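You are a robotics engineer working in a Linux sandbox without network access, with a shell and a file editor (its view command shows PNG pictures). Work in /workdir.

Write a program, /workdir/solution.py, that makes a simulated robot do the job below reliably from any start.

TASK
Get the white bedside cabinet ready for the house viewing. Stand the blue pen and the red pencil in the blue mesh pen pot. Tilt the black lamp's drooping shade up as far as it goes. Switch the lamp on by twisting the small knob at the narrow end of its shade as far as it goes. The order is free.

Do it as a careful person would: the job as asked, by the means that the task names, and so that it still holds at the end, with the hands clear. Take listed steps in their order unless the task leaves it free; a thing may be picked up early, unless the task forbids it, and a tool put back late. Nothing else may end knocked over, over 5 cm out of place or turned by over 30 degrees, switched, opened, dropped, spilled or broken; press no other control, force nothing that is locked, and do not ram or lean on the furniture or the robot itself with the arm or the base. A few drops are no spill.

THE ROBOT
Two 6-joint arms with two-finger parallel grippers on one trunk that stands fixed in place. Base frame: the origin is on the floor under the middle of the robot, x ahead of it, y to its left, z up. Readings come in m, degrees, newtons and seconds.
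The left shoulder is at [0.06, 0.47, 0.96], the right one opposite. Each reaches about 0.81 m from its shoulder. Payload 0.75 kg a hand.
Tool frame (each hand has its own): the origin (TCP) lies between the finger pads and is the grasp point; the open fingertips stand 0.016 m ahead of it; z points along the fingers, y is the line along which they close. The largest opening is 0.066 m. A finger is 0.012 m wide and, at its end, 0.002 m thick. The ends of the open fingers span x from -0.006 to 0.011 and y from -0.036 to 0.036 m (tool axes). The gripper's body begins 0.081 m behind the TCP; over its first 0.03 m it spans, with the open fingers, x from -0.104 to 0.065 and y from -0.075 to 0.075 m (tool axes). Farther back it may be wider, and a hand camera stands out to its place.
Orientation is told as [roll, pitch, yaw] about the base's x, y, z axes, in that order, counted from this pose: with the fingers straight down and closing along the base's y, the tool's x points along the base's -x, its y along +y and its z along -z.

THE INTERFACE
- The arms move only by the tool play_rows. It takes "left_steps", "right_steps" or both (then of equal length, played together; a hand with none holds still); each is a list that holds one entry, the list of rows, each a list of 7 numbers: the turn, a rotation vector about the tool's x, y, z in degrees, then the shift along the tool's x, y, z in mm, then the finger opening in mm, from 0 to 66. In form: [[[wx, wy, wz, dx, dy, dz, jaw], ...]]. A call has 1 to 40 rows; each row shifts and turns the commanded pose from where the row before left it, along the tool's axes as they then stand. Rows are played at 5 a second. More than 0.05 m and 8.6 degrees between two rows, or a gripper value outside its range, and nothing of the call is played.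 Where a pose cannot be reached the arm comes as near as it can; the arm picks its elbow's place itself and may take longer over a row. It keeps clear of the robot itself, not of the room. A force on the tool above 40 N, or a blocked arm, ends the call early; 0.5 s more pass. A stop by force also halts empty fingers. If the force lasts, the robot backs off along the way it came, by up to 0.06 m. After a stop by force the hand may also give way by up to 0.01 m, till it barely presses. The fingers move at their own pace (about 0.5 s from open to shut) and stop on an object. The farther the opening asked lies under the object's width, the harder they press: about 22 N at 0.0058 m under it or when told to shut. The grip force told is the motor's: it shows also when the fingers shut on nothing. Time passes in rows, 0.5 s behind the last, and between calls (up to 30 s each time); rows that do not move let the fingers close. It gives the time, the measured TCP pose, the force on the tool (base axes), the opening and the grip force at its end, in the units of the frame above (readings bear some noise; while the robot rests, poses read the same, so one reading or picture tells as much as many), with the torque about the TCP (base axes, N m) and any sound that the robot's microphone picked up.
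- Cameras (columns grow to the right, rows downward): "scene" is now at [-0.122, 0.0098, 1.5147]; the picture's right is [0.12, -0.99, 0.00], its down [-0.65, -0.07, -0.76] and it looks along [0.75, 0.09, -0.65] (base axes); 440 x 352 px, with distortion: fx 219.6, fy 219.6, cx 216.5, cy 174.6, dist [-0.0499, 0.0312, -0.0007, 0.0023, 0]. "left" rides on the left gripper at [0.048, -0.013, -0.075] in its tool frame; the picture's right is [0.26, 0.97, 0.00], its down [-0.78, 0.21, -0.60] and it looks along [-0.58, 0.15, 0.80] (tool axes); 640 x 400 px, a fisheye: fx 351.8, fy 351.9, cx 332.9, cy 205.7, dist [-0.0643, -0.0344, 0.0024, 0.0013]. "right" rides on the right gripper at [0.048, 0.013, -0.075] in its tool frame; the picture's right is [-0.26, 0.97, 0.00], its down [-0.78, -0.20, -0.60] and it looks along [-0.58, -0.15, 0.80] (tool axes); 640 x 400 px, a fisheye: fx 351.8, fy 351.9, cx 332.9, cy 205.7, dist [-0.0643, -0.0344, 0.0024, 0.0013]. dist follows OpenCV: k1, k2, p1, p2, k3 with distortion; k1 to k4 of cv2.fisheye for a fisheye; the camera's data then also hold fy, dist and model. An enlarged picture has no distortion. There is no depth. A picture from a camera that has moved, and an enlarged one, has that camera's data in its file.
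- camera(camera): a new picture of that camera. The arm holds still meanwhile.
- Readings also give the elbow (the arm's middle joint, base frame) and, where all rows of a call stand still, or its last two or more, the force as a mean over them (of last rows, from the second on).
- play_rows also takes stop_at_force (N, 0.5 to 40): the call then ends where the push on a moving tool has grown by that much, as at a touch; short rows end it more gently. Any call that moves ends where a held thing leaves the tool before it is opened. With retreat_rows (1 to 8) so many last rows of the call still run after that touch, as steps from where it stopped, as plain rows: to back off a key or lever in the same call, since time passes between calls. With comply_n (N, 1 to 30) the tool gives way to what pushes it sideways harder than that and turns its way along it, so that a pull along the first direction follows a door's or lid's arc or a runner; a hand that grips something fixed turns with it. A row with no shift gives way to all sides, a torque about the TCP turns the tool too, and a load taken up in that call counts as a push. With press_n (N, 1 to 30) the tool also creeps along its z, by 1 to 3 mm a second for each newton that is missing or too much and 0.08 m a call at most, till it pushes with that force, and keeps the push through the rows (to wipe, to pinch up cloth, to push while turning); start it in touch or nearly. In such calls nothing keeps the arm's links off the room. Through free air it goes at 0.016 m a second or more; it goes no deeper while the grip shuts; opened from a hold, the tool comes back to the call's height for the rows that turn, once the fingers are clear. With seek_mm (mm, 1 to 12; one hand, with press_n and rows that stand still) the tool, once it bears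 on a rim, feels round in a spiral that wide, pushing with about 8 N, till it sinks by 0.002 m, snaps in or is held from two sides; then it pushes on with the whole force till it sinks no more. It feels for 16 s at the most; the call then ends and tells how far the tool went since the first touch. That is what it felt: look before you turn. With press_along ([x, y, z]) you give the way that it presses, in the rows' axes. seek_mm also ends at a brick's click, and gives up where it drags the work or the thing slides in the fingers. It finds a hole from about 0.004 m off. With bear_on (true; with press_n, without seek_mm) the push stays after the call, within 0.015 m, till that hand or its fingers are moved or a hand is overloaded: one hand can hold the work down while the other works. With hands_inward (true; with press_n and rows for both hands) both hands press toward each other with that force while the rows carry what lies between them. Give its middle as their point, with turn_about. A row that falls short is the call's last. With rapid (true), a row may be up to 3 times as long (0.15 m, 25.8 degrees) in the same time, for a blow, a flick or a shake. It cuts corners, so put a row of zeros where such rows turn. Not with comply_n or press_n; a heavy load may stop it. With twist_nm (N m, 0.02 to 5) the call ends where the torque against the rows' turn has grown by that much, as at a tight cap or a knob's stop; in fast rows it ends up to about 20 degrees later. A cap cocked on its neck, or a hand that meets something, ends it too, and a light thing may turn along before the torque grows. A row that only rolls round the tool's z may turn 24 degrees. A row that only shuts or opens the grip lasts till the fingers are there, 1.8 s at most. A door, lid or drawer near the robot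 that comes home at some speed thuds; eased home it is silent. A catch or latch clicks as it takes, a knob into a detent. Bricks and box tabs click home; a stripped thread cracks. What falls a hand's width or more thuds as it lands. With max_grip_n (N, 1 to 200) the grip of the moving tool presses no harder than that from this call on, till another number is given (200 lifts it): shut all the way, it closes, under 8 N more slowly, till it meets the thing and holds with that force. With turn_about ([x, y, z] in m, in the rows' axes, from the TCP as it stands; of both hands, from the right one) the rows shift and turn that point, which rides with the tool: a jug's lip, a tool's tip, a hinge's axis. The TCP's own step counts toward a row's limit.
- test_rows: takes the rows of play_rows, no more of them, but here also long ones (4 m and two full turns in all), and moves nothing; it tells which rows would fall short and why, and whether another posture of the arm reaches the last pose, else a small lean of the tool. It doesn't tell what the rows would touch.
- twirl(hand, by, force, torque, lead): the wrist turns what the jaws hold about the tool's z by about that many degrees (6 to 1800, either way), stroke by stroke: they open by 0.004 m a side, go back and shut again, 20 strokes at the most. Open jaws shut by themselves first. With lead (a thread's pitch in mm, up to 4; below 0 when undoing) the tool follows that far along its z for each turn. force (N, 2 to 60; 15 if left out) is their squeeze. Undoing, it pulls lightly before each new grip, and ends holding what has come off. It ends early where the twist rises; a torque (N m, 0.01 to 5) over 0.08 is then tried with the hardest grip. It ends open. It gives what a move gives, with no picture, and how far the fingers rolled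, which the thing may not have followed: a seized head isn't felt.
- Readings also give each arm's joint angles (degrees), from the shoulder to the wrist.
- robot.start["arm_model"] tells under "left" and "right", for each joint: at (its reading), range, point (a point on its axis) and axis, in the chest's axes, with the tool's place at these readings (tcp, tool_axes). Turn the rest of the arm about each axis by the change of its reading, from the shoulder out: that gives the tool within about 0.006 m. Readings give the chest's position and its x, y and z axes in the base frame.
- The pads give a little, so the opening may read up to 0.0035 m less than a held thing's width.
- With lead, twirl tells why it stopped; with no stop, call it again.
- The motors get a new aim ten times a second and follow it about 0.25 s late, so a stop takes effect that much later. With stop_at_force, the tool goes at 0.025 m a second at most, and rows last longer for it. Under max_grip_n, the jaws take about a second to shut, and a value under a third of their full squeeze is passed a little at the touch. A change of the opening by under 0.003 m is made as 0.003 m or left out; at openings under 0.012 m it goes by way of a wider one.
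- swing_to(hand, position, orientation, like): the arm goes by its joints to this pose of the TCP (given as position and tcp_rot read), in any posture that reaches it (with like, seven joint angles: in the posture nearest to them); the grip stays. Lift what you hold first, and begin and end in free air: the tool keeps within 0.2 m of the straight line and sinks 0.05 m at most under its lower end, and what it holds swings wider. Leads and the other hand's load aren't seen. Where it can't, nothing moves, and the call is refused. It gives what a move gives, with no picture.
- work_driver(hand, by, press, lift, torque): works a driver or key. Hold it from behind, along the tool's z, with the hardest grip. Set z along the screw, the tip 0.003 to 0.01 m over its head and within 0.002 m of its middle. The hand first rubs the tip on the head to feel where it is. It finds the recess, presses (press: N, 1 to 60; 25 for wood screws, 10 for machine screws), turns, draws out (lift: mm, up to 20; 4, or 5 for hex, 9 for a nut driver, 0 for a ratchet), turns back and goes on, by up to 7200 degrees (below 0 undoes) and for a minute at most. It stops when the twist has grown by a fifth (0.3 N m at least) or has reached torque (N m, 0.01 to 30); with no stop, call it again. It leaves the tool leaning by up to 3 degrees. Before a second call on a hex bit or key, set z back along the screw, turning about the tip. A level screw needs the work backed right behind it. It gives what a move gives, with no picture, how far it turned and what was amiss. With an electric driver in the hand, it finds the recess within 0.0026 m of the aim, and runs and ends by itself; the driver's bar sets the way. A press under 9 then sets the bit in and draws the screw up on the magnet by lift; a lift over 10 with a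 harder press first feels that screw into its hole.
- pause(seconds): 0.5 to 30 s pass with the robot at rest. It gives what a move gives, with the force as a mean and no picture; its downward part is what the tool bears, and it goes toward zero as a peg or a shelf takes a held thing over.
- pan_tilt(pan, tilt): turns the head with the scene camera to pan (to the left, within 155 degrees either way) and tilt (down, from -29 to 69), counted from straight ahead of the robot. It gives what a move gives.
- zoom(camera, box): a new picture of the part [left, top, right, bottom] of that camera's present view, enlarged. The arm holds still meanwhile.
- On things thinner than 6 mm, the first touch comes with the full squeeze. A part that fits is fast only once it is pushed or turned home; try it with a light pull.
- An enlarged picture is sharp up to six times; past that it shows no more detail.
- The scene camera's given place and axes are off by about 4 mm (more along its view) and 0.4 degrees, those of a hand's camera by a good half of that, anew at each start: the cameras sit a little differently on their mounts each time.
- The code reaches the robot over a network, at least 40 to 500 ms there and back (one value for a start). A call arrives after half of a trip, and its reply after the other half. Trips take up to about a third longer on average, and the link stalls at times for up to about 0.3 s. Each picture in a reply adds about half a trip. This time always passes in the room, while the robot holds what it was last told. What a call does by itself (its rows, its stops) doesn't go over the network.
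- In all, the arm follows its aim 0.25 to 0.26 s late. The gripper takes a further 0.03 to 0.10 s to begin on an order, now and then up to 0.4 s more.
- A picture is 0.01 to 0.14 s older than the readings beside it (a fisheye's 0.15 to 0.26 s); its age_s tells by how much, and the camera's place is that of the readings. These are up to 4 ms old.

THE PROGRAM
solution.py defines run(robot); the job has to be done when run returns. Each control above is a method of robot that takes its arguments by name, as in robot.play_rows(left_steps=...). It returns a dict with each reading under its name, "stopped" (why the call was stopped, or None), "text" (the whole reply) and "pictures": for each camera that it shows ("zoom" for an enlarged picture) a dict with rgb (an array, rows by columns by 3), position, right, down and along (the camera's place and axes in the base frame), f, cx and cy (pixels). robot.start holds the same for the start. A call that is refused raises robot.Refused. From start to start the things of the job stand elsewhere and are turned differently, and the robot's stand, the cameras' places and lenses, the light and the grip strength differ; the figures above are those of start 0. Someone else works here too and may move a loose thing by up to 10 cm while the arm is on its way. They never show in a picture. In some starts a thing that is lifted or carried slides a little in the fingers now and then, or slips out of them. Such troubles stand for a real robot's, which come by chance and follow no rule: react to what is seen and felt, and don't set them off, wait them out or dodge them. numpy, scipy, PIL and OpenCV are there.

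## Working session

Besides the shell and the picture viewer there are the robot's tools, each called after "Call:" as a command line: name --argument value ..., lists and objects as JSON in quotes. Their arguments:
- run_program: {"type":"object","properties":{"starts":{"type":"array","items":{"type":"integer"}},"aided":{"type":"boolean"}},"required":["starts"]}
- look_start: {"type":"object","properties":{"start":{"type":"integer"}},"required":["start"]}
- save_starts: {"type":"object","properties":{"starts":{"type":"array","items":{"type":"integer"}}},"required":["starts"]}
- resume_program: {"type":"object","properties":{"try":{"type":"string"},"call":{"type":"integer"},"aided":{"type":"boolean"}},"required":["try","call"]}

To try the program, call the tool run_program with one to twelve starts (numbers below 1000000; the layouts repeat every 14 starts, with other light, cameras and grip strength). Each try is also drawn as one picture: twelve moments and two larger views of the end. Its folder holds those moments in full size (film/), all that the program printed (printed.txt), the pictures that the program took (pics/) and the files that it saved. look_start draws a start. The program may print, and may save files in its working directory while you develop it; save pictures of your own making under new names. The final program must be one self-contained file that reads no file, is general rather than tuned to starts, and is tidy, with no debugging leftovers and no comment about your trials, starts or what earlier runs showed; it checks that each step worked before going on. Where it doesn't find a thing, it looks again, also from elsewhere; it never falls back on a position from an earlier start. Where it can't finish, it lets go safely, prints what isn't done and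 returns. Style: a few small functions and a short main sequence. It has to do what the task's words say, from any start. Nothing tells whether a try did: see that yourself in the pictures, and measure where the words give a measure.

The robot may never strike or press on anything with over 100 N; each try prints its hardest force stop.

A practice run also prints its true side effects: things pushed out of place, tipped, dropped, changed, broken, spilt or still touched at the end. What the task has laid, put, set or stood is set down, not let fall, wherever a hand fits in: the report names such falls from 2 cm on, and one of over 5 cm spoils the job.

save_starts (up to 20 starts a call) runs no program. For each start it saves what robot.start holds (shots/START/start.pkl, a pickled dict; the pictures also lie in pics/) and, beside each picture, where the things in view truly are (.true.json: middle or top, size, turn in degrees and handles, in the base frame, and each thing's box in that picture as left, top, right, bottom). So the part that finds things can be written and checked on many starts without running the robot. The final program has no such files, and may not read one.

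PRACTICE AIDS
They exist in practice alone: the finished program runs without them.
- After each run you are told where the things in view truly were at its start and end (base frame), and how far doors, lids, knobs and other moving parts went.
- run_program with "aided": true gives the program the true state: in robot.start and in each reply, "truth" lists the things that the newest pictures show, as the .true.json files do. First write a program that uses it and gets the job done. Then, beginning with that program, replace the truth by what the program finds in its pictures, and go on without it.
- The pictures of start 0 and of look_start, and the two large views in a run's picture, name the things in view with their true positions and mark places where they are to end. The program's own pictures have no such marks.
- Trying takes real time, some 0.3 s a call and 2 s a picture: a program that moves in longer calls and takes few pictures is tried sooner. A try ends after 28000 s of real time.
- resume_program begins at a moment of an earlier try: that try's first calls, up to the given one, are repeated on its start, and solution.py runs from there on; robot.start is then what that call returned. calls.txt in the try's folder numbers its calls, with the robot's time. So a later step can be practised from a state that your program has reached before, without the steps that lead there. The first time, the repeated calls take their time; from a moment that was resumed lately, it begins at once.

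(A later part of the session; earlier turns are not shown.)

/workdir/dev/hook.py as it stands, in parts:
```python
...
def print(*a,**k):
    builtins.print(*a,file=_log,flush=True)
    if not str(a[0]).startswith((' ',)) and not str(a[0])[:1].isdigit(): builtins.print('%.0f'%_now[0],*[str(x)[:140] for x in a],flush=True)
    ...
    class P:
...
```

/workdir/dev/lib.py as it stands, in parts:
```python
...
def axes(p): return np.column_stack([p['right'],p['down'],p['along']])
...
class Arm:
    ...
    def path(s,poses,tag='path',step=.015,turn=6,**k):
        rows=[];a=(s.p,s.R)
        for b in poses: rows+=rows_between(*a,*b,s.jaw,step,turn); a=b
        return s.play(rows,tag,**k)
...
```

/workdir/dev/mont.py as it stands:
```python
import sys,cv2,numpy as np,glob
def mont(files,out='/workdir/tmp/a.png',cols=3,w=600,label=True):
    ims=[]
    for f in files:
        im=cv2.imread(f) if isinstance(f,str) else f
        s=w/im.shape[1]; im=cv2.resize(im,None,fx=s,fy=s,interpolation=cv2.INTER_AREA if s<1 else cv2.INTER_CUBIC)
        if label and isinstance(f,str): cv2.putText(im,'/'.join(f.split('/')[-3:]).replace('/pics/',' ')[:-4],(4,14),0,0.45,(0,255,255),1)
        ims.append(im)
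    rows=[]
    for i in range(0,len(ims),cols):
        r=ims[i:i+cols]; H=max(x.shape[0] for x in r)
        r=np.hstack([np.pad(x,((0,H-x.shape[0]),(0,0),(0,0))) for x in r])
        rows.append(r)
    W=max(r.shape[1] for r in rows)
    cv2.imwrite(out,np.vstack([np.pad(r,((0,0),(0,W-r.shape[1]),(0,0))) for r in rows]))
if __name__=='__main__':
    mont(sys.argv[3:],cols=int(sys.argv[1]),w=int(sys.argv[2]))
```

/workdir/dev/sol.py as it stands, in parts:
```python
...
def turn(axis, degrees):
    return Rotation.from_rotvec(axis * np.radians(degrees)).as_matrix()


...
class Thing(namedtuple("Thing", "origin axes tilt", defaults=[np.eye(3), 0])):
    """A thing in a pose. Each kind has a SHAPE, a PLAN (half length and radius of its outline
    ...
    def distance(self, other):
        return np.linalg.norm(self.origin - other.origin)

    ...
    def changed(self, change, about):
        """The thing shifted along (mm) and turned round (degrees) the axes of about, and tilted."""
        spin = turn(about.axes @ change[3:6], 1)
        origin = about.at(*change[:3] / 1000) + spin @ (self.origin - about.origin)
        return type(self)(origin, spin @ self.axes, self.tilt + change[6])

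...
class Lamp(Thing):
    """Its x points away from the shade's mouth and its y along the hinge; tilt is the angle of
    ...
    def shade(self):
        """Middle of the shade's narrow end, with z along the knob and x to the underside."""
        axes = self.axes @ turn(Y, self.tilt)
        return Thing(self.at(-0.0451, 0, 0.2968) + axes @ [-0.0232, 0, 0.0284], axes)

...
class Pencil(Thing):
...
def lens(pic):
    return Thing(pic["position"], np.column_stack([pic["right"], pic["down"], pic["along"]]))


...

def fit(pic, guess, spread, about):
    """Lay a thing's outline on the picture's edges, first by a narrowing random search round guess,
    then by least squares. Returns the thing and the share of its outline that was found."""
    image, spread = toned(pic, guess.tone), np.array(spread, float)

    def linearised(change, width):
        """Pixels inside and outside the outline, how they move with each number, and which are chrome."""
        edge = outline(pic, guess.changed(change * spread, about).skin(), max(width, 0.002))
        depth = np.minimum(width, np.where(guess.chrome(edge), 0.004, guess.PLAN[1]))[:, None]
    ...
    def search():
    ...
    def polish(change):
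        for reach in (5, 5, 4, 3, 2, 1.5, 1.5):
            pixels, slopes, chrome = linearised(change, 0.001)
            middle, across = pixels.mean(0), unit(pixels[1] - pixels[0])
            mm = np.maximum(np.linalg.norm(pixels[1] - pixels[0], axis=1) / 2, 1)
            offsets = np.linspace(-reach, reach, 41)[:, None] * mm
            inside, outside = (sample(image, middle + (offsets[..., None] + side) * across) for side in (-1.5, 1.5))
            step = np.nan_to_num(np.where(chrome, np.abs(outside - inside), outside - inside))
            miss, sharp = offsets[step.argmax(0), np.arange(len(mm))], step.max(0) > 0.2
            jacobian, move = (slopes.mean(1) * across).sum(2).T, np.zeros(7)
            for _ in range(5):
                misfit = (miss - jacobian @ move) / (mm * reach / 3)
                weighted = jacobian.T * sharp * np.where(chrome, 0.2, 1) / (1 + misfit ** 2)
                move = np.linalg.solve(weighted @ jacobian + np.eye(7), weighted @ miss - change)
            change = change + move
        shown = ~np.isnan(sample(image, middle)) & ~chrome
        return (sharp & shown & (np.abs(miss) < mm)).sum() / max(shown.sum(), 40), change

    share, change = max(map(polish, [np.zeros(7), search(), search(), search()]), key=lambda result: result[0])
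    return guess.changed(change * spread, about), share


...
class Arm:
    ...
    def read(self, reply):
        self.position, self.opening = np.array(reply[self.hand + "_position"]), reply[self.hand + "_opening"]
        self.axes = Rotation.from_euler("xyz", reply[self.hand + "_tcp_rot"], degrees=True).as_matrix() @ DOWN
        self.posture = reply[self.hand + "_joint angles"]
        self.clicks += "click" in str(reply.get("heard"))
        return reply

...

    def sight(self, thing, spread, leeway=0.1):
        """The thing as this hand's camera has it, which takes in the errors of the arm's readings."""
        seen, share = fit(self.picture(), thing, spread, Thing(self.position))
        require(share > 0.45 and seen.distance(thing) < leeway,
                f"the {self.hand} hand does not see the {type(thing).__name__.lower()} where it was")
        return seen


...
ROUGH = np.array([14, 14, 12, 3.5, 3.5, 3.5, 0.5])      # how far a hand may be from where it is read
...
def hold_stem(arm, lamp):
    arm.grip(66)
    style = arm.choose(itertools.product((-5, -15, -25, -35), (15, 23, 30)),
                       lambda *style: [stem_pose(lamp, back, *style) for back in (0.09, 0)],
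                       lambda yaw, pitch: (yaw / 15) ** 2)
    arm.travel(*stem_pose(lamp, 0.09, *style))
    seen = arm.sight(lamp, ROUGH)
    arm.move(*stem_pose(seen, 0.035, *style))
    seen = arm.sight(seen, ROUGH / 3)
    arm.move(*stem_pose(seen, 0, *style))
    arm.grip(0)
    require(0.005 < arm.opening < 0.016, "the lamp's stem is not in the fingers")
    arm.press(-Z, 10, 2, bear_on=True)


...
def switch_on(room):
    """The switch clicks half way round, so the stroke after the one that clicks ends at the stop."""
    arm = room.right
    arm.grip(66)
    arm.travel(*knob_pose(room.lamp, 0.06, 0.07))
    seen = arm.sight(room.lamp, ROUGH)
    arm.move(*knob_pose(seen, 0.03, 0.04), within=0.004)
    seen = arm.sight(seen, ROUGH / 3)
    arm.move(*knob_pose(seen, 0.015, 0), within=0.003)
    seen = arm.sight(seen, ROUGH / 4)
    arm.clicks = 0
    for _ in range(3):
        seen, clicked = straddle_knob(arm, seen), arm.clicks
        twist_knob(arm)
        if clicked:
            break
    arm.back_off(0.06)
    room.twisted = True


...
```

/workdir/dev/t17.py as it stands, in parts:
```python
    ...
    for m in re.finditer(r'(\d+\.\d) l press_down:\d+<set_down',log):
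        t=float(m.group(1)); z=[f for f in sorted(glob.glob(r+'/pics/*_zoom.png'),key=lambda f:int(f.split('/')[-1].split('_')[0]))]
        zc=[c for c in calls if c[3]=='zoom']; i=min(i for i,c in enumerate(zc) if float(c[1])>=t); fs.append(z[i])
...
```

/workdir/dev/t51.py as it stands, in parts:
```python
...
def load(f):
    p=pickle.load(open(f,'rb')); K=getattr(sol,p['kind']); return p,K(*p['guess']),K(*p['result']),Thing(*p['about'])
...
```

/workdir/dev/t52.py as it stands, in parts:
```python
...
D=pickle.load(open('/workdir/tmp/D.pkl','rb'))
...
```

View /workdir/tmp/a.png

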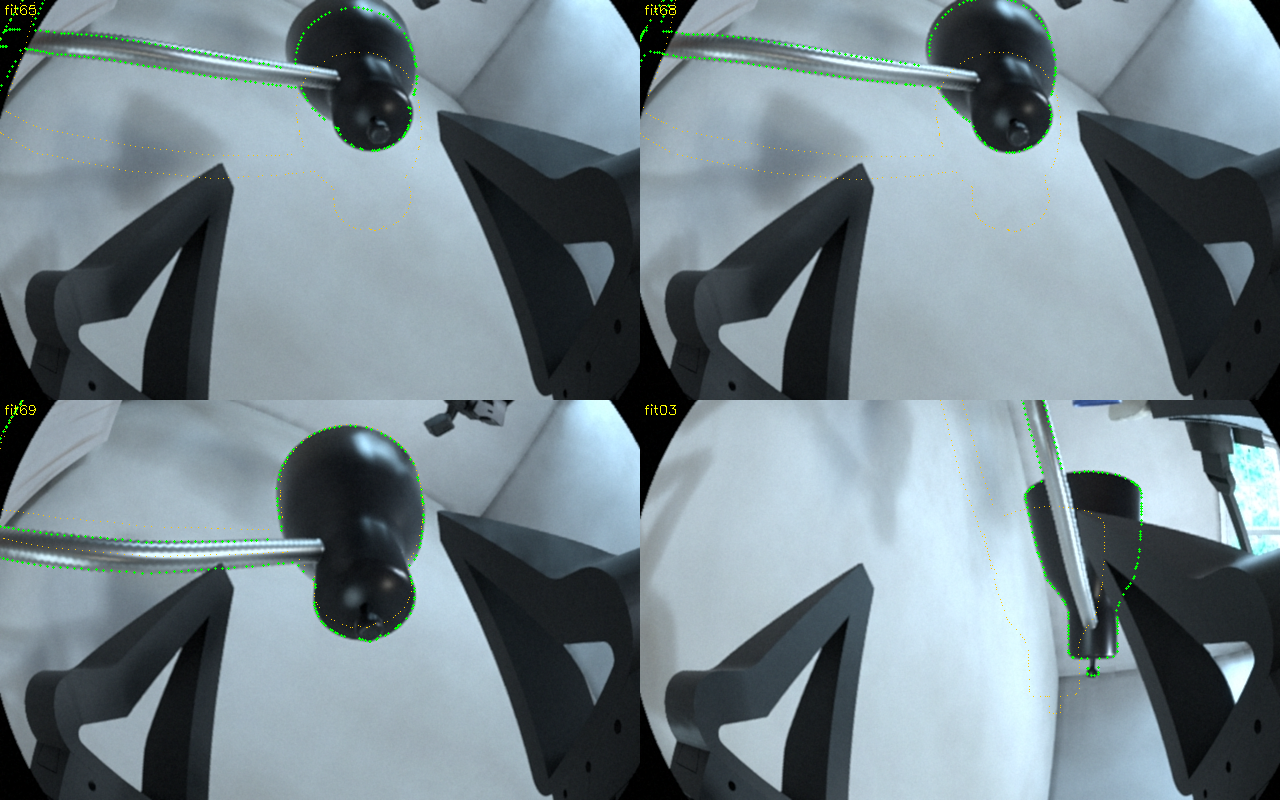

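```bash
cd /workdir/dev; cat > t54.py <<'E'
from t51 import *
from t52 import job,D
from multiprocessing import Pool
if __name__=='__main__':
  for k in 'KSU':
    print(k,'foot moved mm',np.percentile([1000*load(f)[1].distance(load(f)[2]) for f in D[k]],[50,90,100]))
  e=sorted([(round(1000*g.distance(r)),round(np.degrees(np.arccos(min(1,g.axes[:,2]@r.axes[:,2])))),round(p['share'],2),f[14:]) for f in D['H'] for p,g,r,a in [load(f)]])[-6:]; print(e)
  with Pool(2) as P:
    k='H'
    for mm,deg in ((30,15),(45,15),(60,15),(45,30)):
        fs=D[k][::3][:32]
        R=P.map(job,[(k,f,mm,deg,i) for i,f in enumerate(fs)])
        o=np.array([r[2] for r in R]); tol=10; txt=[]
        for i in range(3):
            ok=(o[:,i,0]>.35)&(o[:,i,1]<tol); bad=(o[:,i,0]>.35)&(o[:,i,1]>=tol)
            txt.append('x%d ok %d false %d'%(i+1,ok.sum(),bad.sum()))
        print(k,mm,deg,'n',len(o),' | '.join(txt),o[(o[:,0,0]>.35)&(o[:,0,1]>=tol),0,:2].round(2).tolist(),flush=True)
E
OMP_NUM_THREADS=1 OPENBLAS_NUM_THREADS=1 timeout 570 python3 t54.py 2>&1 | sed 's/np.float64//g' | cut -c1-460
```

```text
K foot moved mm [21.6 40.  47.1]
S foot moved mm [22.4 32.  45.2]
U foot moved mm [20.5 36.8 54. ]
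[(21, 7, (0.97), '028_start146/fit60.pkl'), (22, 0, (0.85), '024_start127/fit58.pkl'), (22, 4, (0.71), '024_start116/fit22.pkl'), (25, 4, (0.58), '028_start141/fit21.pkl'), (27, 24, (0.75), '033_start50021/fit49.pkl'), (37, 11, (0.8), '028_start150/fit50.pkl')]
H 30 15 n 32 x1 ok 32 false 0 | x2 ok 32 false 0 | x3 ok 32 false 0 []
H 45 15 n 32 x1 ok 32 false 0 | x2 ok 32 false 0 | x3 ok 32 false 0 []
H 60 15 n 32 x1 ok 30 false 2 | x2 ok 32 false 0 | x3 ok 31 false 1 [[0.45, 73.1], [0.47, 86.77]]
H 45 30 n 32 x1 ok 31 false 0 | x2 ok 32 false 0 | x3 ok 32 false 0 []
```

```bash
cd /workdir/dev; cat /workdir/runs/032_start50015/pics/010_zoom.json | head -c 700; echo; cat > t55.py <<'E'
import sys,glob,json,re,numpy as np,cv2
sys.path.insert(0,'/workdir/dev')
import sol
from sol import *
from multiprocessing import Pool
def loadpic(f):
    j=json.load(open(f[:-4]+'.json')); p={k:(np.array(v) if isinstance(v,list) else v) for k,v in j.items()}
    p['rgb']=cv2.imread(f)[:,:,::-1]; p['ignore']=[]; return p
def job(d):
    fs=sorted(glob.glob(d+'/pics/*_zoom.png')); P=[(f,json.load(open(f[:-4]+'.json'))) for f in fs]
    f0=P[2][1]; c=[f for f,j in P if np.allclose(j['position'],f0['position'],atol=1e-3) and abs(j['f']/f0['f']-1)<.08 and np.dot(j['along'],f0['along'])>.998]
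    num=lambda f:int(f.split('/')[-1][:3])
    first=c[0]; after=next(f for f in c if num(f)>num(first)+20); res=[]
    for f,tilt in((first,34),(after,97),(c[-1],97)):
        best=None
        for foot in ([tuple(res[-1].origin)] if res else [(.46,-.095,.72),(.46,-.045,.72),(.51,-.095,.72)]):
            g=Lamp(np.array(foot),res[-1].axes if res else turn(Z,-82),tilt); r=fit(loadpic(f),g,[12,12,3,.3,.3,15,5],g)
            if best is None or r[1]>best[1]: best=r
            if r[1]>.8: break
        res.append(best[0])
    yaw=lambda l:np.degrees(np.arctan2(l.axes[1,0],l.axes[0,0]))
    return d.split('start')[1],[(round(1000*l.distance(res[0])),round(yaw(l)-yaw(res[0]))) for l in res[1:]]
if __name__=='__main__':
    with Pool(2) as P: print(' '.join('%s:%s'%(a,str(b).replace(' ','')) for a,b in P.map(job,sorted(sum([glob.glob(f'/workdir/runs/{r}*') for r in sys.argv[1:]],[])))))
E
OMP_NUM_THREADS=1 OPENBLAS_NUM_THREADS=1 timeout 570 python3 t55.py 029 030 031 032
```

```text
{"position": [-0.1234, 0.0173, 1.5142], "right": [0.2017, -0.9794, 0.0], "down": [-0.6414, -0.1321, -0.7558], "along": [0.7402, 0.1525, -0.6549], "f": 1405.3, "cx": 199.8, "cy": -67.2, "age_s": 0.041}
1000:[(10,-5),(11,-5)] 1001:[(8,-4),(9,-4)] 1002:[(7,-6),(8,-6)] 1003:[(9,-7),(11,-7)] 1004:[(11,-11),(12,-11)] 1005:[(8,-6),(9,-6)] 1006:[(8,-6),(7,-5)] 1007:[(9,-6),(9,-6)] 1008:[(7,-6),(11,-7)] 1009:[(9,-8),(9,-7)] 1010:[(8,-6),(8,-6)] 1011:[(11,-9),(12,-9)] 10022:[(8,-5),(10,-5)] 1012:[(7,-7),(8,-7)] 1013:[(8,-8),(8,-7)] 11023:[(10,-8),(12,-7)] 2014:[(8,-6),(10,-7)] 3015:[(11,-6),(11,-5)] 4016:[(8,-6),(8,-6)] 5017:[(11,-8),(13,-7)] 6018:[(8,-6),(10,-6)] 7019:[(9,-5),(9,-5)] 8020:[(8,-6),(10,-6)] 9021:[(13,-8),(14,-7)] 50000:[(6,-6),(6,-6)] 50001:[(6,-3),(7,-2)] 50002:[(5,0),(6,-1)] 50003:[(11,-7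),(12,-7)] 50004:[(10,-9),(11,-8)] 50005:[(6,-6),(6,-6)] 50006:[(9,-6),(10,-8)] 50007:[(8,-7),(10,-7)] 50008:[(7,-8),(9,-7)] 50009:[(9,-7),(10,-7)] 50010:[(7,-7),(8,-7)] 50011:[(8,-7),(9,-7)] 50012:[(7,-8),(9,-8)] 50013:[(15,-7),(17,-7)] 50014:[(8,-7),(9,-5)] 50015:[(9,-7),(20,-12)] 50016:[(11,-6),(11,-6)] 50017:[(9,-8),(10,-5)] 50018:[(8,-8),(10,-10)] 50019:[(9,-8),(10,-8)] 50020:[(11,-8),(13,-7)] 50021:[(10,-7),(12,-6)] 50022:[(5,-7),(8,-6)] 50023:[(9,-6),(9,-6)]
```

```bash
cd /workdir/dev; python3 - <<'E'
s=open('final.py').read()
def rep(a,b,n=1):
    global s
    assert s.count(a)==n,(a,s.count(a)); s=s.replace(a,b)
rep('''    def sight(self, thing, spread, leeway=0.1):
        """The thing as this hand's camera has it, which takes in the errors of the arm's readings."""
        seen, share = fit(self.picture(), thing, spread, Thing(self.position))
''','''    def sight(self, thing, *spreads, leeway=0.1):
        """The thing as this hand's camera has it, which takes in the errors of the arm's readings.
        Each further spread is tried only while the fit is poor."""
        pic, seen, share = self.picture(), thing, 0
        for spread in spreads:
            if share < 0.6:
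                seen, share = max((seen, share), fit(pic, thing, spread, Thing(self.position)), key=share_of)
''')
rep('''def fit(pic, guess, spread, about):''','''def share_of(result):
    return result[1]


def fit(pic, guess, spread, about):''')
rep('''        return (sharp & shown & (np.abs(miss) < mm)).sum() / max(shown.sum(), 40), change

    share, change = max(map(polish, [np.zeros(7), search(), search(), search()]), key=lambda result: result[0])
    return guess.changed(change * spread, about), share
''','''        found = sharp & shown & (np.abs(miss) < mm)
        return guess.changed(change * spread, about), found.sum() / max(shown.sum(), 40)

    return max(map(polish, [np.zeros(7), search(), search(), search()]), key=share_of)
''')
rep('arm.sight(lamp, ROUGH)','arm.sight(lamp, ROUGH, 2 * ROUGH, 3 * ROUGH)',2)
rep('arm.sight(room.lamp, ROUGH)','arm.sight(room.lamp, ROUGH, 2 * ROUGH, 3 * ROUGH)')
open('final.py','w').write(s)
E
diff final_48ok.py final.py; grep -n "sight(" final.py; awk 'length>120' final.py; cp final.py sol.py
python3 - <<'E'
import sys; sys.path.insert(0,'/workdir/dev')
from t51 import *
class A(Arm):
    def __init__(s,p,ab): s.p,s.position,s.hand=p,ab.origin,'right'
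    def picture(s): return s.p['pic']
for n in (65,68,3,5):
    p,g,r,ab=load('/workdir/runs/033_start50000/fit%02d.pkl'%n)
    print(n,[(A(p,ab).sight(g,ROUGH,2*ROUGH,3*ROUGH).shade().origin*1000).round() for _ in range(3)],r.shade().origin*1000)
E
cp final.py /workdir/solution.py; md5sum /workdir/solution.py
```

```text
230a231,234
> def share_of(result):
>     return result[1]
> 
> 
272c276,277
<         return (sharp & shown & (np.abs(miss) < mm)).sum() / max(shown.sum(), 40), change
---
>         found = sharp & shown & (np.abs(miss) < mm)
>         return guess.changed(change * spread, about), found.sum() / max(shown.sum(), 40)
274,275c279
<     share, change = max(map(polish, [np.zeros(7), search(), search(), search()]), key=lambda result: result[0])
<     return guess.changed(change * spread, about), share
---
>     return max(map(polish, [np.zeros(7), search(), search(), search()]), key=share_of)
569,571c573,579
<     def sight(self, thing, spread, leeway=0.1):
<         """The thing as this hand's camera has it, which takes in the errors of the arm's readings."""
<         seen, share = fit(self.picture(), thing, spread, Thing(self.position))
---
>     def sight(self, thing, *spreads, leeway=0.1):
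>         """The thing as this hand's camera has it, which takes in the errors of the arm's readings.
>         Each further spread is tried only while the fit is poor."""
>         pic, seen, share = self.picture(), thing, 0
>         for spread in spreads:
>             if share < 0.6:
>                 seen, share = max((seen, share), fit(pic, thing, spread, Thing(self.position)), key=share_of)
600c608
<     seen = arm.sight(lamp, ROUGH)
---
>     seen = arm.sight(lamp, ROUGH, 2 * ROUGH, 3 * ROUGH)
615c623
<     seen = arm.sight(lamp, ROUGH)
---
>     seen = arm.sight(lamp, ROUGH, 2 * ROUGH, 3 * ROUGH)
673c681
<     seen = arm.sight(room.lamp, ROUGH)
---
>     seen = arm.sight(room.lamp, ROUGH, 2 * ROUGH, 3 * ROUGH)
573:    def sight(self, thing, *spreads, leeway=0.1):
608:    seen = arm.sight(lamp, ROUGH, 2 * ROUGH, 3 * ROUGH)
610:    seen = arm.sight(seen, ROUGH / 3)
623:    seen = arm.sight(lamp, ROUGH, 2 * ROUGH, 3 * ROUGH)
660:        lamp = arm.sight(lamp, ROUGH / 4)
681:    seen = arm.sight(room.lamp, ROUGH, 2 * ROUGH, 3 * ROUGH)
683:    seen = arm.sight(seen, ROUGH / 3)
685:    seen = arm.sight(seen, ROUGH / 4)
728:    return arm.sight(stick._replace(origin=stick.origin + height * Z), [8, 8, 0, 2, 2, 2, 0], leeway=0.02)
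743:    seen = arm.sight(stick._replace(origin=stick.origin + 0.005 * Z), [16, 16, 0, 2, 2, 4, 0])
746:    return arm.sight(seen, [8, 8, 0, 2, 2, 2, 0], leeway=0.02), style
65 [array([ 443.,  -53., 1016.]), array([ 443.,  -53., 1016.]), array([ 443.,  -53., 1016.])] [ 445.   -45.2 1018.9]
68 [array([ 443.,  -55., 1016.]), array([ 443.,  -55., 1016.]), array([ 443.,  -55., 1016.])] [ 443.5  -52.3 1016.9]
3 [array([ 430.,  -22., 1030.]), array([ 430.,  -22., 1030.]), array([ 430.,  -22., 1030.])] [ 430.3  -21.7 1030. ]
5 [array([ 451.,  -52., 1058.]), array([ 451.,  -52., 1058.]), array([ 451.,  -52., 1058.])] [ 450.6  -52.1 1057.6]
98d3c46c501e0c15574ea21cb28fb408  /workdir/solution.py
```

Call:
run_program --starts '[70000,70001,70002,70003,70004,70005,70006,70007,70008,70009,70010,70011]'

```text
start 70000: the program ran to its end; ended at 472 s after 285 calls; force stops 0; side effects: none; picture: runs/034_start70000/film.png
truly, at the start (base frame, m): pen middle [0.35, 0.306, 0.725], turned -23.0 degrees; pen pot middle [0.538, 0.269, 0.769], turned 44.0 degrees; pencil middle [0.438, 0.101, 0.724], turned -16.0 degrees; lamp shade middle [0.447, -0.001, 0.986], turned to -28.0 degrees (shut -30.0, open 35.0)
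truly, at the end (base frame, m): pen middle [0.529, 0.261, 0.784], turned -37.0 degrees; pen pot middle [0.529, 0.271, 0.769], turned 41.0 degrees; pencil middle [0.546, 0.265, 0.796], turned 130.0 degrees; lamp shade middle [0.464, 0.001, 1.047], turned to 35.0 degrees (shut -30.0, open 35.0)
truly, parts that move: lamp shade turns from -30 (shut) to 35 (open) degrees: -28 at the start, -28.3 to 35 on the way, 35 at the end; lamp switch turns from 0 (shut) to 90 (open) degrees: -0 at the start, -0 to 90 on the way, 90 at the end; cabinet left door turns from 0 (shut) to 105 (open) degrees: 0 at the start, 0 to 0 on the way, 0 at the end; tide pools book cover turns from 0 (shut) to 180 (open) degrees: -0 at the start, -0 to -0 on the way, -0 at the end; cabinet right door turns from 0 (shut) to 105 (open) degrees: 0 at the start, 0 to 0 on the way, 0 at the end
All done.

start 70001: the program ran to its end; ended at 491 s after 341 calls; force stops 0; side effects: none; picture: runs/034_start70001/film.png
truly, at the start (base frame, m): pen middle [0.48, 0.162, 0.725], turned 139.0 degrees; pen pot middle [0.432, 0.329, 0.769], turned -108.0 degrees; pencil middle [0.344, 0.049, 0.724], turned -92.0 degrees; lamp shade middle [0.447, 0.049, 0.986], turned to -28.0 degrees (shut -30.0, open 35.0); lamp switch middle [0.454, -0.003, 1.063], turned to -0.0 degrees (shut 0.0, open 90.0); desk lamp middle [0.46, -0.045, 0.871], turned -82.0 degrees
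truly, at the end (base frame, m): pen middle [0.431, 0.323, 0.783], turned -69.0 degrees; pen pot middle [0.431, 0.329, 0.769], turned -108.0 degrees; pencil middle [0.445, 0.317, 0.796], turned 104.0 degrees; lamp shade middle [0.467, 0.054, 1.046], turned to 33.9 degrees (shut -30.0, open 35.0)
truly, parts that move: lamp shade turns from -30 (shut) to 35 (open) degrees: -28 at the start, -28.3 to 35 on the way, 33.9 at the end; lamp switch turns from 0 (shut) to 90 (open) degrees: -0 at the start, -0 to 90 on the way, 90 at the end; tide pools book cover turns from 0 (shut) to 180 (open) degrees: -0 at the start, -0 to -0 on the way, -0 at the end; cabinet left door turns from 0 (shut) to 105 (open) degrees: 0 at the start, 0 to 0 on the way, 0 at the end; cabinet right door turns from 0 (shut) to 105 (open) degrees: 0 at the start, 0 to 0 on the way, 0 at the end
standing the pencil in the pot: the left hand does not see the pencil where it was
All done.

start 70002: the program ran to its end; ended at 488 s after 308 calls; force stops 0; side effects: none; picture: runs/034_start70002/film.png
truly, at the start (base frame, m): pen middle [0.376, 0.212, 0.725], turned 33.0 degrees; pen pot middle [0.566, 0.203, 0.769], turned -145.0 degrees; pencil middle [0.559, 0.108, 0.724], turned 168.0 degrees; lamp shade middle [0.497, -0.001, 0.986], turned to -28.0 degrees (shut -30.0, open 35.0); lamp switch middle [0.504, -0.053, 1.063], turned to -0.0 degrees (shut 0.0, open 90.0)
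truly, at the end (base frame, m): pen middle [0.57, 0.2, 0.782], turned 152.0 degrees; pen pot middle [0.566, 0.203, 0.769], turned -144.0 degrees; pencil middle [0.587, 0.204, 0.798], turned -39.0 degrees; lamp shade middle [0.517, 0.002, 1.047], turned to 35.0 degrees (shut -30.0, open 35.0)
truly, parts that move: lamp shade turns from -30 (shut) to 35 (open) degrees: -28 at the start, -28.3 to 35 on the way, 35 at the end; lamp switch turns from 0 (shut) to 90 (open) degrees: -0 at the start, -0 to 90 on the way, 90 at the end; tide pools book cover turns from 0 (shut) to 180 (open) degrees: -0 at the start, -0 to -0 on the way, -0 at the end; cabinet left door turns from 0 (shut) to 105 (open) degrees: 0 at the start, 0 to 0 on the way, 0 at the end; cabinet right door turns from 0 (shut) to 105 (open) degrees: 0 at the start, 0 to 0 on the way, 0 at the end
All done.

start 70003: the program ran to its end; ended at 467 s after 343 calls; force stops 0; side effects: none; picture: runs/034_start70003/film.png
truly, at the start (base frame, m): pen middle [0.314, 0.139, 0.725], turned 37.0 degrees; pen pot middle [0.398, 0.305, 0.769], turned -179.0 degrees; pencil middle [0.535, 0.112, 0.724], turned -65.0 degrees; lamp shade middle [0.447, -0.001, 0.986], turned to -28.0 degrees (shut -30.0, open 35.0); lamp switch middle [0.454, -0.053, 1.063], turned to -0.0 degrees (shut 0.0, open 90.0); desk lamp middle [0.46, -0.095, 0.871], turned -82.0 degrees
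truly, at the end (base frame, m): pen middle [0.397, 0.299, 0.782], turned 114.0 degrees; pen pot middle [0.397, 0.305, 0.769], turned -179.0 degrees; pencil middle [0.416, 0.293, 0.798], turned 99.0 degrees; lamp shade middle [0.478, 0.003, 1.047], turned to 34.6 degrees (shut -30.0, open 35.0)
truly, parts that move: lamp shade turns from -30 (shut) to 35 (open) degrees: -28 at the start, -28.3 to 35 on the way, 34.6 at the end; lamp switch turns from 0 (shut) to 90 (open) degrees: -0 at the start, -0 to 90 on the way, 90 at the end; cabinet left door turns from 0 (shut) to 105 (open) degrees: 0 at the start, 0 to 0 on the way, 0 at the end; tide pools book cover turns from 0 (shut) to 180 (open) degrees: -0 at the start, -0 to -0 on the way, -0 at the end; cabinet right door turns from 0 (shut) to 105 (open) degrees: 0 at the start, 0 to 0 on the way, 0 at the end
standing the pen in the pot: stopped in row 9 (left hand): the held thing left the tool; the commanded pose is now the measured one
All done.

start 70004: the program ran to its end; ended at 419 s after 290 calls; force stops 0; side effects: none; picture: runs/034_start70004/film.png
truly, at the start (base frame, m): pen middle [0.316, 0.212, 0.725], turned -139.0 degrees; pen pot middle [0.544, 0.207, 0.769], turned -84.0 degrees; pencil middle [0.354, 0.067, 0.724], turned 19.0 degrees; lamp shade middle [0.447, -0.001, 0.986], turned to -28.0 degrees (shut -30.0, open 35.0); lamp switch middle [0.454, -0.053, 1.063], turned to -0.0 degrees (shut 0.0, open 90.0); desk lamp middle [0.46, -0.095, 0.871], turned -82.0 degrees
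truly, at the end (base frame, m): pen middle [0.543, 0.2, 0.782], turned 138.0 degrees; pen pot middle [0.542, 0.208, 0.769], turned -84.0 degrees; pencil middle [0.56, 0.203, 0.796], turned 129.0 degrees; lamp shade middle [0.469, 0.003, 1.047], turned to 34.7 degrees (shut -30.0, open 35.0)
truly, parts that move: lamp shade turns from -30 (shut) to 35 (open) degrees: -28 at the start, -28.3 to 35 on the way, 34.7 at the end; lamp switch turns from 0 (shut) to 90 (open) degrees: -0 at the start, -0 to 90 on the way, 90 at the end; cabinet left door turns from 0 (shut) to 105 (open) degrees: 0 at the start, 0 to 0 on the way, 0 at the end; tide pools book cover turns from 0 (shut) to 180 (open) degrees: -0 at the start, -0 to -0 on the way, -0 at the end; cabinet right door turns from 0 (shut) to 105 (open) degrees: 0 at the start, 0 to 0 on the way, 0 at the end
All done.

start 70005: the program ran to its end; ended at 462 s after 298 calls; force stops 0; side effects: none; picture: runs/034_start70005/film.png
truly, at the start (base frame, m): pen middle [0.34, 0.121, 0.725], turned 119.0 degrees; pen pot middle [0.408, 0.267, 0.769], turned 179.0 degrees; pencil middle [0.557, 0.085, 0.724], turned 108.0 degrees; lamp shade middle [0.447, -0.001, 0.986], turned to -28.0 degrees (shut -30.0, open 35.0); lamp switch middle [0.454, -0.053, 1.063], turned to -0.0 degrees (shut 0.0, open 90.0); desk lamp middle [0.46, -0.095, 0.871], turned -82.0 degrees
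truly, at the end (base frame, m): pen middle [0.409, 0.261, 0.783], turned -58.0 degrees; pen pot middle [0.408, 0.267, 0.769], turned 180.0 degrees; pencil middle [0.429, 0.255, 0.8], turned -81.0 degrees; lamp shade middle [0.469, -0.001, 1.047], turned to 34.7 degrees (shut -30.0, open 35.0)
truly, parts that move: lamp shade turns from -30 (shut) to 35 (open) degrees: -28 at the start, -28.3 to 35 on the way, 34.7 at the end; lamp switch turns from 0 (shut) to 90 (open) degrees: -0 at the start, -0 to 90 on the way, 90 at the end; tide pools book cover turns from 0 (shut) to 180 (open) degrees: -0 at the start, -0 to -0 on the way, -0 at the end; cabinet left door turns from 0 (shut) to 105 (open) degrees: 0 at the start, 0 to 0 on the way, 0 at the end; cabinet right door turns from 0 (shut) to 105 (open) degrees: 0 at the start, 0 to 0 on the way, 0 at the end
All done.

start 70006: the program ran to its end; ended at 676 s after 444 calls; force stops 0; side effects: none; picture: runs/034_start70006/film.png
truly, at the start (base frame, m): pen middle [0.332, 0.113, 0.725], turned -26.0 degrees; pen pot middle [0.374, 0.268, 0.769], turned 60.0 degrees; pencil middle [0.506, 0.122, 0.724], turned -3.0 degrees; lamp shade middle [0.447, -0.001, 0.986], turned to -28.0 degrees (shut -30.0, open 35.0); lamp switch middle [0.454, -0.053, 1.063], turned to -0.0 degrees (shut 0.0, open 90.0); desk lamp middle [0.46, -0.095, 0.871], turned -82.0 degrees
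truly, at the end (base frame, m): pen middle [0.363, 0.265, 0.784], turned -71.0 degrees; pen pot middle [0.368, 0.271, 0.769], turned 60.0 degrees; pencil middle [0.379, 0.257, 0.796], turned 95.0 degrees; lamp shade middle [0.462, 0.002, 1.047], turned to 34.8 degrees (shut -30.0, open 35.0)
truly, parts that move: lamp shade turns from -30 (shut) to 35 (open) degrees: -28 at the start, -28.3 to 35 on the way, 34.8 at the end; lamp switch turns from 0 (shut) to 90 (open) degrees: -0 at the start, -0 to 90 on the way, 90 at the end; tide pools book cover turns from 0 (shut) to 180 (open) degrees: -0 at the start, -0 to -0 on the way, -0 at the end; cabinet left door turns from 0 (shut) to 105 (open) degrees: 0 at the start, 0 to 0 on the way, 0 at the end; cabinet right door turns from 0 (shut) to 105 (open) degrees: 0 at the start, 0 to 0 on the way, 0 at the end
standing the pen in the pot: stopped in row 5 (left hand): the held thing left the tool; the commanded pose is now the measured one
standing the pen in the pot: the left hand does not see the pen where it was
standing the pen in the pot: it is not seen in the hand
All done.

start 70007: the program ran to its end; ended at 600 s after 368 calls; force stops 0; side effects: none; picture: runs/034_start70007/film.png
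truly, at the start (base frame, m): pen middle [0.36, 0.333, 0.725], turned 63.0 degrees; pen pot middle [0.489, 0.134, 0.769], turned 17.0 degrees; pencil middle [0.363, 0.165, 0.724], turned -100.0 degrees; lamp shade middle [0.447, 0.049, 0.986], turned to -28.0 degrees (shut -30.0, open 35.0); chest-side window middle [0.666, -0.695, 1.165], slid to -0.0 (shut 0.0, open 0.5)
truly, at the end (base frame, m): pen middle [0.484, 0.129, 0.783], turned 93.0 degrees; pen pot middle [0.488, 0.135, 0.769], turned 18.0 degrees; pencil middle [0.494, 0.12, 0.795], turned 94.0 degrees; lamp shade middle [0.476, 0.043, 1.047], turned to 34.9 degrees (shut -30.0, open 35.0)
truly, parts that move: lamp shade turns from -30 (shut) to 35 (open) degrees: -28 at the start, -28.3 to 35 on the way, 34.9 at the end; chest-side window slides from 0 (shut) to 500 (open) mm: -0 at the start, -0 to -0 on the way, -0 at the end; lamp switch turns from 0 (shut) to 90 (open) degrees: -0 at the start, -0 to 90 on the way, 90 at the end; cabinet left door turns from 0 (shut) to 105 (open) degrees: 0 at the start, 0 to 0 on the way, 0 at the end; tide pools book cover turns from 0 (shut) to 180 (open) degrees: -0 at the start, -0 to -0 on the way, -0 at the end; cabinet right door turns from 0 (shut) to 105 (open) degrees: 0 at the start, 0 to 0 on the way, 0 at the end
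All done.

start 70008: the program ran to its end; ended at 465 s after 291 calls; force stops 0; side effects: none; picture: runs/034_start70008/film.png
truly, at the start (base frame, m): pen middle [0.403, 0.232, 0.725], turned -26.0 degrees; pen pot middle [0.536, 0.256, 0.769], turned -15.0 degrees; pencil middle [0.582, 0.065, 0.724], turned 157.0 degrees; lamp shade middle [0.497, -0.001, 0.986], turned to -28.0 degrees (shut -30.0, open 35.0); lamp switch middle [0.504, -0.053, 1.063], turned to -0.0 degrees (shut 0.0, open 90.0)
truly, at the end (base frame, m): pen middle [0.538, 0.252, 0.782], turned 104.0 degrees; pen pot middle [0.536, 0.256, 0.769], turned -15.0 degrees; pencil middle [0.549, 0.242, 0.797], turned -77.0 degrees; lamp shade middle [0.516, 0.001, 1.047], turned to 34.9 degrees (shut -30.0, open 35.0)
truly, parts that move: lamp shade turns from -30 (shut) to 35 (open) degrees: -28 at the start, -28.3 to 35 on the way, 34.9 at the end; lamp switch turns from 0 (shut) to 90 (open) degrees: -0 at the start, -0 to 90 on the way, 90 at the end; cabinet left door turns from 0 (shut) to 105 (open) degrees: 0 at the start, 0 to 0 on the way, 0 at the end; tide pools book cover turns from 0 (shut) to 180 (open) degrees: -0 at the start, -0 to -0 on the way, -0 at the end; cabinet right door turns from 0 (shut) to 105 (open) degrees: 0 at the start, 0 to 0 on the way, 0 at the end
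All done.

start 70009: the program ran to its end; ended at 433 s after 285 calls; force stops 0; side effects: none; picture: runs/034_start70009/film.png
truly, at the start (base frame, m): pen middle [0.479, 0.152, 0.725], turned -19.0 degrees; pen pot middle [0.349, 0.292, 0.769], turned 41.0 degrees; pencil middle [0.334, 0.059, 0.724], turned 75.0 degrees; lamp shade middle [0.447, -0.001, 0.986], turned to -28.0 degrees (shut -30.0, open 35.0); lamp switch middle [0.454, -0.053, 1.063], turned to -0.0 degrees (shut 0.0, open 90.0); desk lamp middle [0.46, -0.095, 0.871], turned -82.0 degrees
truly, at the end (base frame, m): pen middle [0.344, 0.285, 0.782], turned 111.0 degrees; pen pot middle [0.346, 0.293, 0.769], turned 42.0 degrees; pencil middle [0.362, 0.279, 0.798], turned -83.0 degrees; lamp shade middle [0.462, 0.002, 1.047], turned to 34.7 degrees (shut -30.0, open 35.0)
truly, parts that move: lamp shade turns from -30 (shut) to 35 (open) degrees: -28 at the start, -28.3 to 35 on the way, 34.7 at the end; lamp switch turns from 0 (shut) to 90 (open) degrees: -0 at the start, -0 to 90 on the way, 90 at the end; tide pools book cover turns from 0 (shut) to 180 (open) degrees: -0 at the start, -0 to -0 on the way, -0 at the end; cabinet left door turns from 0 (shut) to 105 (open) degrees: 0 at the start, 0 to 0 on the way, 0 at the end; cabinet right door turns from 0 (shut) to 105 (open) degrees: 0 at the start, 0 to 0 on the way, 0 at the end
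All done.

start 70010: the program ran to its end; ended at 551 s after 303 calls; force stops 0; side effects: none; picture: runs/034_start70010/film.png
truly, at the start (base frame, m): pen middle [0.388, 0.162, 0.725], turned 79.0 degrees; pen pot middle [0.495, 0.147, 0.769], turned 153.0 degrees; pencil middle [0.303, 0.04, 0.724], turned 103.0 degrees; lamp shade middle [0.447, -0.001, 0.986], turned to -28.0 degrees (shut -30.0, open 35.0); lamp switch middle [0.454, -0.053, 1.063], turned to -0.0 degrees (shut 0.0, open 90.0); desk lamp middle [0.46, -0.095, 0.871], turned -82.0 degrees
truly, at the end (base frame, m): pen middle [0.493, 0.14, 0.782], turned 100.0 degrees; pen pot middle [0.495, 0.147, 0.769], turned 153.0 degrees; pencil middle [0.507, 0.132, 0.798], turned -88.0 degrees; lamp shade middle [0.473, 0.003, 1.047], turned to 34.8 degrees (shut -30.0, open 35.0)
truly, parts that move: lamp shade turns from -30 (shut) to 35 (open) degrees: -28 at the start, -28.4 to 35 on the way, 34.8 at the end; lamp switch turns from 0 (shut) to 90 (open) degrees: -0 at the start, -0 to 90 on the way, 90 at the end; tide pools book cover turns from 0 (shut) to 180 (open) degrees: -0 at the start, -0 to -0 on the way, -0 at the end; cabinet left door turns from 0 (shut) to 105 (open) degrees: 0 at the start, 0 to 0 on the way, 0 at the end; cabinet right door turns from 0 (shut) to 105 (open) degrees: 0 at the start, 0 to 0 on the way, 0 at the end
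All done.

start 70011: the program ran to its end; ended at 463 s after 291 calls; force stops 0; side effects: none; picture: runs/034_start70011/film.png
truly, at the start (base frame, m): pen middle [0.309, 0.067, 0.725], turned 94.0 degrees; pen pot middle [0.396, 0.275, 0.769], turned 31.0 degrees; pencil middle [0.467, 0.096, 0.724], turned -66.0 degrees; lamp shade middle [0.447, -0.001, 0.986], turned to -28.0 degrees (shut -30.0, open 35.0); lamp switch middle [0.454, -0.053, 1.063], turned to -0.0 degrees (shut 0.0, open 90.0); desk lamp middle [0.46, -0.095, 0.871], turned -82.0 degrees
truly, at the end (base frame, m): pen middle [0.396, 0.269, 0.783], turned -61.0 degrees; pen pot middle [0.395, 0.275, 0.769], turned 31.0 degrees; pencil middle [0.415, 0.264, 0.799], turned 100.0 degrees; lamp shade middle [0.464, 0.0, 1.047], turned to 35.0 degrees (shut -30.0, open 35.0)
truly, parts that move: lamp shade turns from -30 (shut) to 35 (open) degrees: -28 at the start, -28.3 to 35 on the way, 35 at the end; lamp switch turns from 0 (shut) to 90 (open) degrees: -0 at the start, -0 to 90 on the way, 90 at the end; cabinet left door turns from 0 (shut) to 105 (open) degrees: 0 at the start, 0 to 0 on the way, 0 at the end; tide pools book cover turns from 0 (shut) to 180 (open) degrees: -0 at the start, -0 to -0 on the way, -0 at the end; cabinet right door turns from 0 (shut) to 105 (open) degrees: 0 at the start, 0 to 0 on the way, 0 at the end
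All done.
```

```bash
cd /workdir/runs/034_start70006; grep -v zoom calls.txt | awk '$2>105 && $2<470' | awk '{printf "%s:%s:%s ", $1,$2,substr($4,1,2)}' | cut -c1-2300; echo; ls pics | grep -E "(left|right).png" | tr '\n' ' '; F=$(ls pics/*right.png pics/*left.png | sort | sed -n '6,29p'); python3 ../../dev/mont.py 6 300 $F
```

```text
57:106.0:pl 58:107.0:pl 60:107.8:ca 62:109.5:pl 63:115.0:pl 64:116.1:pl 65:117.2:pl 69:118.7:ca 71:120.4:pl 72:120.6:ca 73:122.0:pl 74:124.3:pl 75:125.4:pl 76:125.5:ca 77:127.6:pl 78:128.7:pl 79:129.8:pl 80:136.4:pl 81:137.4:sw 82:137.5:ca 83:138.9:pl 84:142.6:pl 85:143.5:sw 86:144.5:pl 87:146.7:pl 88:147.5:pl 89:148.4:sw 90:150.1:pl 91:152.1:pl 92:153.4:pl 93:154.2:pl 94:159.8:pl 95:160.8:pl 96:166.2:pl 97:167.2:pl 108:173.8:pl 109:179.1:pl 110:180.1:pl 112:180.9:ca 114:182.6:pl 115:187.9:pl 116:189.0:pl 120:190.6:ca 122:192.3:pl 123:192.4:ca 124:193.9:pl 125:196.2:pl 126:197.3:pl 127:197.5:ca 128:198.7:pl 129:199.5:sw 130:201.0:pl 131:203.1:pl 132:204.3:pl 133:205.2:pl 134:210.7:pl 135:211.8:pl 136:212.8:pl 137:218.1:pl 138:219.2:pl 139:220.2:pl 150:226.4:pl 151:231.9:pl 152:232.9:pl 154:233.6:ca 156:235.4:pl 157:242.9:pl 158:244.0:pl 159:245.0:pl 161:245.7:ca 163:247.9:pl 164:248.1:ca 165:249.5:pl 166:252.0:pl 167:253.4:pl 168:253.6:ca 169:255.9:pl 170:257.2:pl 171:258.4:pl 172:259.5:pl 173:266.2:pl 174:267.0:sw 175:267.2:ca 176:268.8:pl 177:270.1:pl 178:271.1:pl 179:272.1:pl 180:278.8:pl 181:279.7:sw 182:279.8:ca 183:281.2:pl 184:284.9:pl 185:285.8:sw 186:286.8:pl 187:289.2:pl 188:290.6:pl 189:300.3:pl 190:301.2:pl 191:302.2:pl 192:303.5:pl 195:304.4:ca 197:306.6:pl 198:316.2:pl 199:317.3:pl 200:319.3:pl 201:323.0:pl 202:323.9:sw 203:325.4:pl 204:328.0:pl 205:329.5:pl 206:330.4:sw 207:331.8:pl 208:333.9:pl 209:334.7:pl 210:342.4:pl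 211:343.4:pl 212:344.5:pl 213:349.9:pl 214:351.0:pl 225:357.3:pl 226:362.6:pl 227:363.7:pl 229:364.4:ca 231:366.2:pl 232:373.6:pl 233:374.6:pl 234:375.7:pl 236:376.4:ca 238:378.4:pl 239:378.5:ca 240:379.9:pl 241:382.6:pl 242:384.1:pl 243:385.1:pl 244:385.3:ca 245:387.7:pl 246:388.7:pl 247:389.8:pl 248:396.5:pl 249:397.4:sw 250:397.5:ca 251:398.9:pl 252:402.6:pl 253:403.4:sw 254:404.5:pl 255:406.8:pl 256:408.2:pl 257:417.9:pl 258:420.8:pl 259:421.9:pl 260:423.1:pl 263:424.1:ca 265:427.6:pl 268:428.6:ca 270:431.3:pl 271:433.2:pl 272:435.1:pl 274:439.3:pl 275:440.2:sw 276:441.6:pl 277:444.1:pl 278:448.9:pl 279:450.0:pl 280:451.0:pl 281:456.3:pl 282:457.4:pl 299:467.2:pl 

000_left.png 000_right.png 015_right.png 019_right.png 030_left.png 074_right.png 084_right.png 087_left.png 092_left.png 100_left.png 134_right.png 143_right.png 146_left.png 150_left.png 180_right.png 188_right.png 192_left.png 196_left.png 204_left.png 211_left.png 226_right.png 263_right.png 271_right.png 274_left.png 279_left.png 286_left.png 300_right.png 305_right.png 342_right.png 349_right.png 352_left.png 357_left.png 362_left.png 375_right.png 380_right.png 413_right.png 417_right.png 420_right.png 425_right.png 439_right.png 454_left.png 487_left.png 
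```

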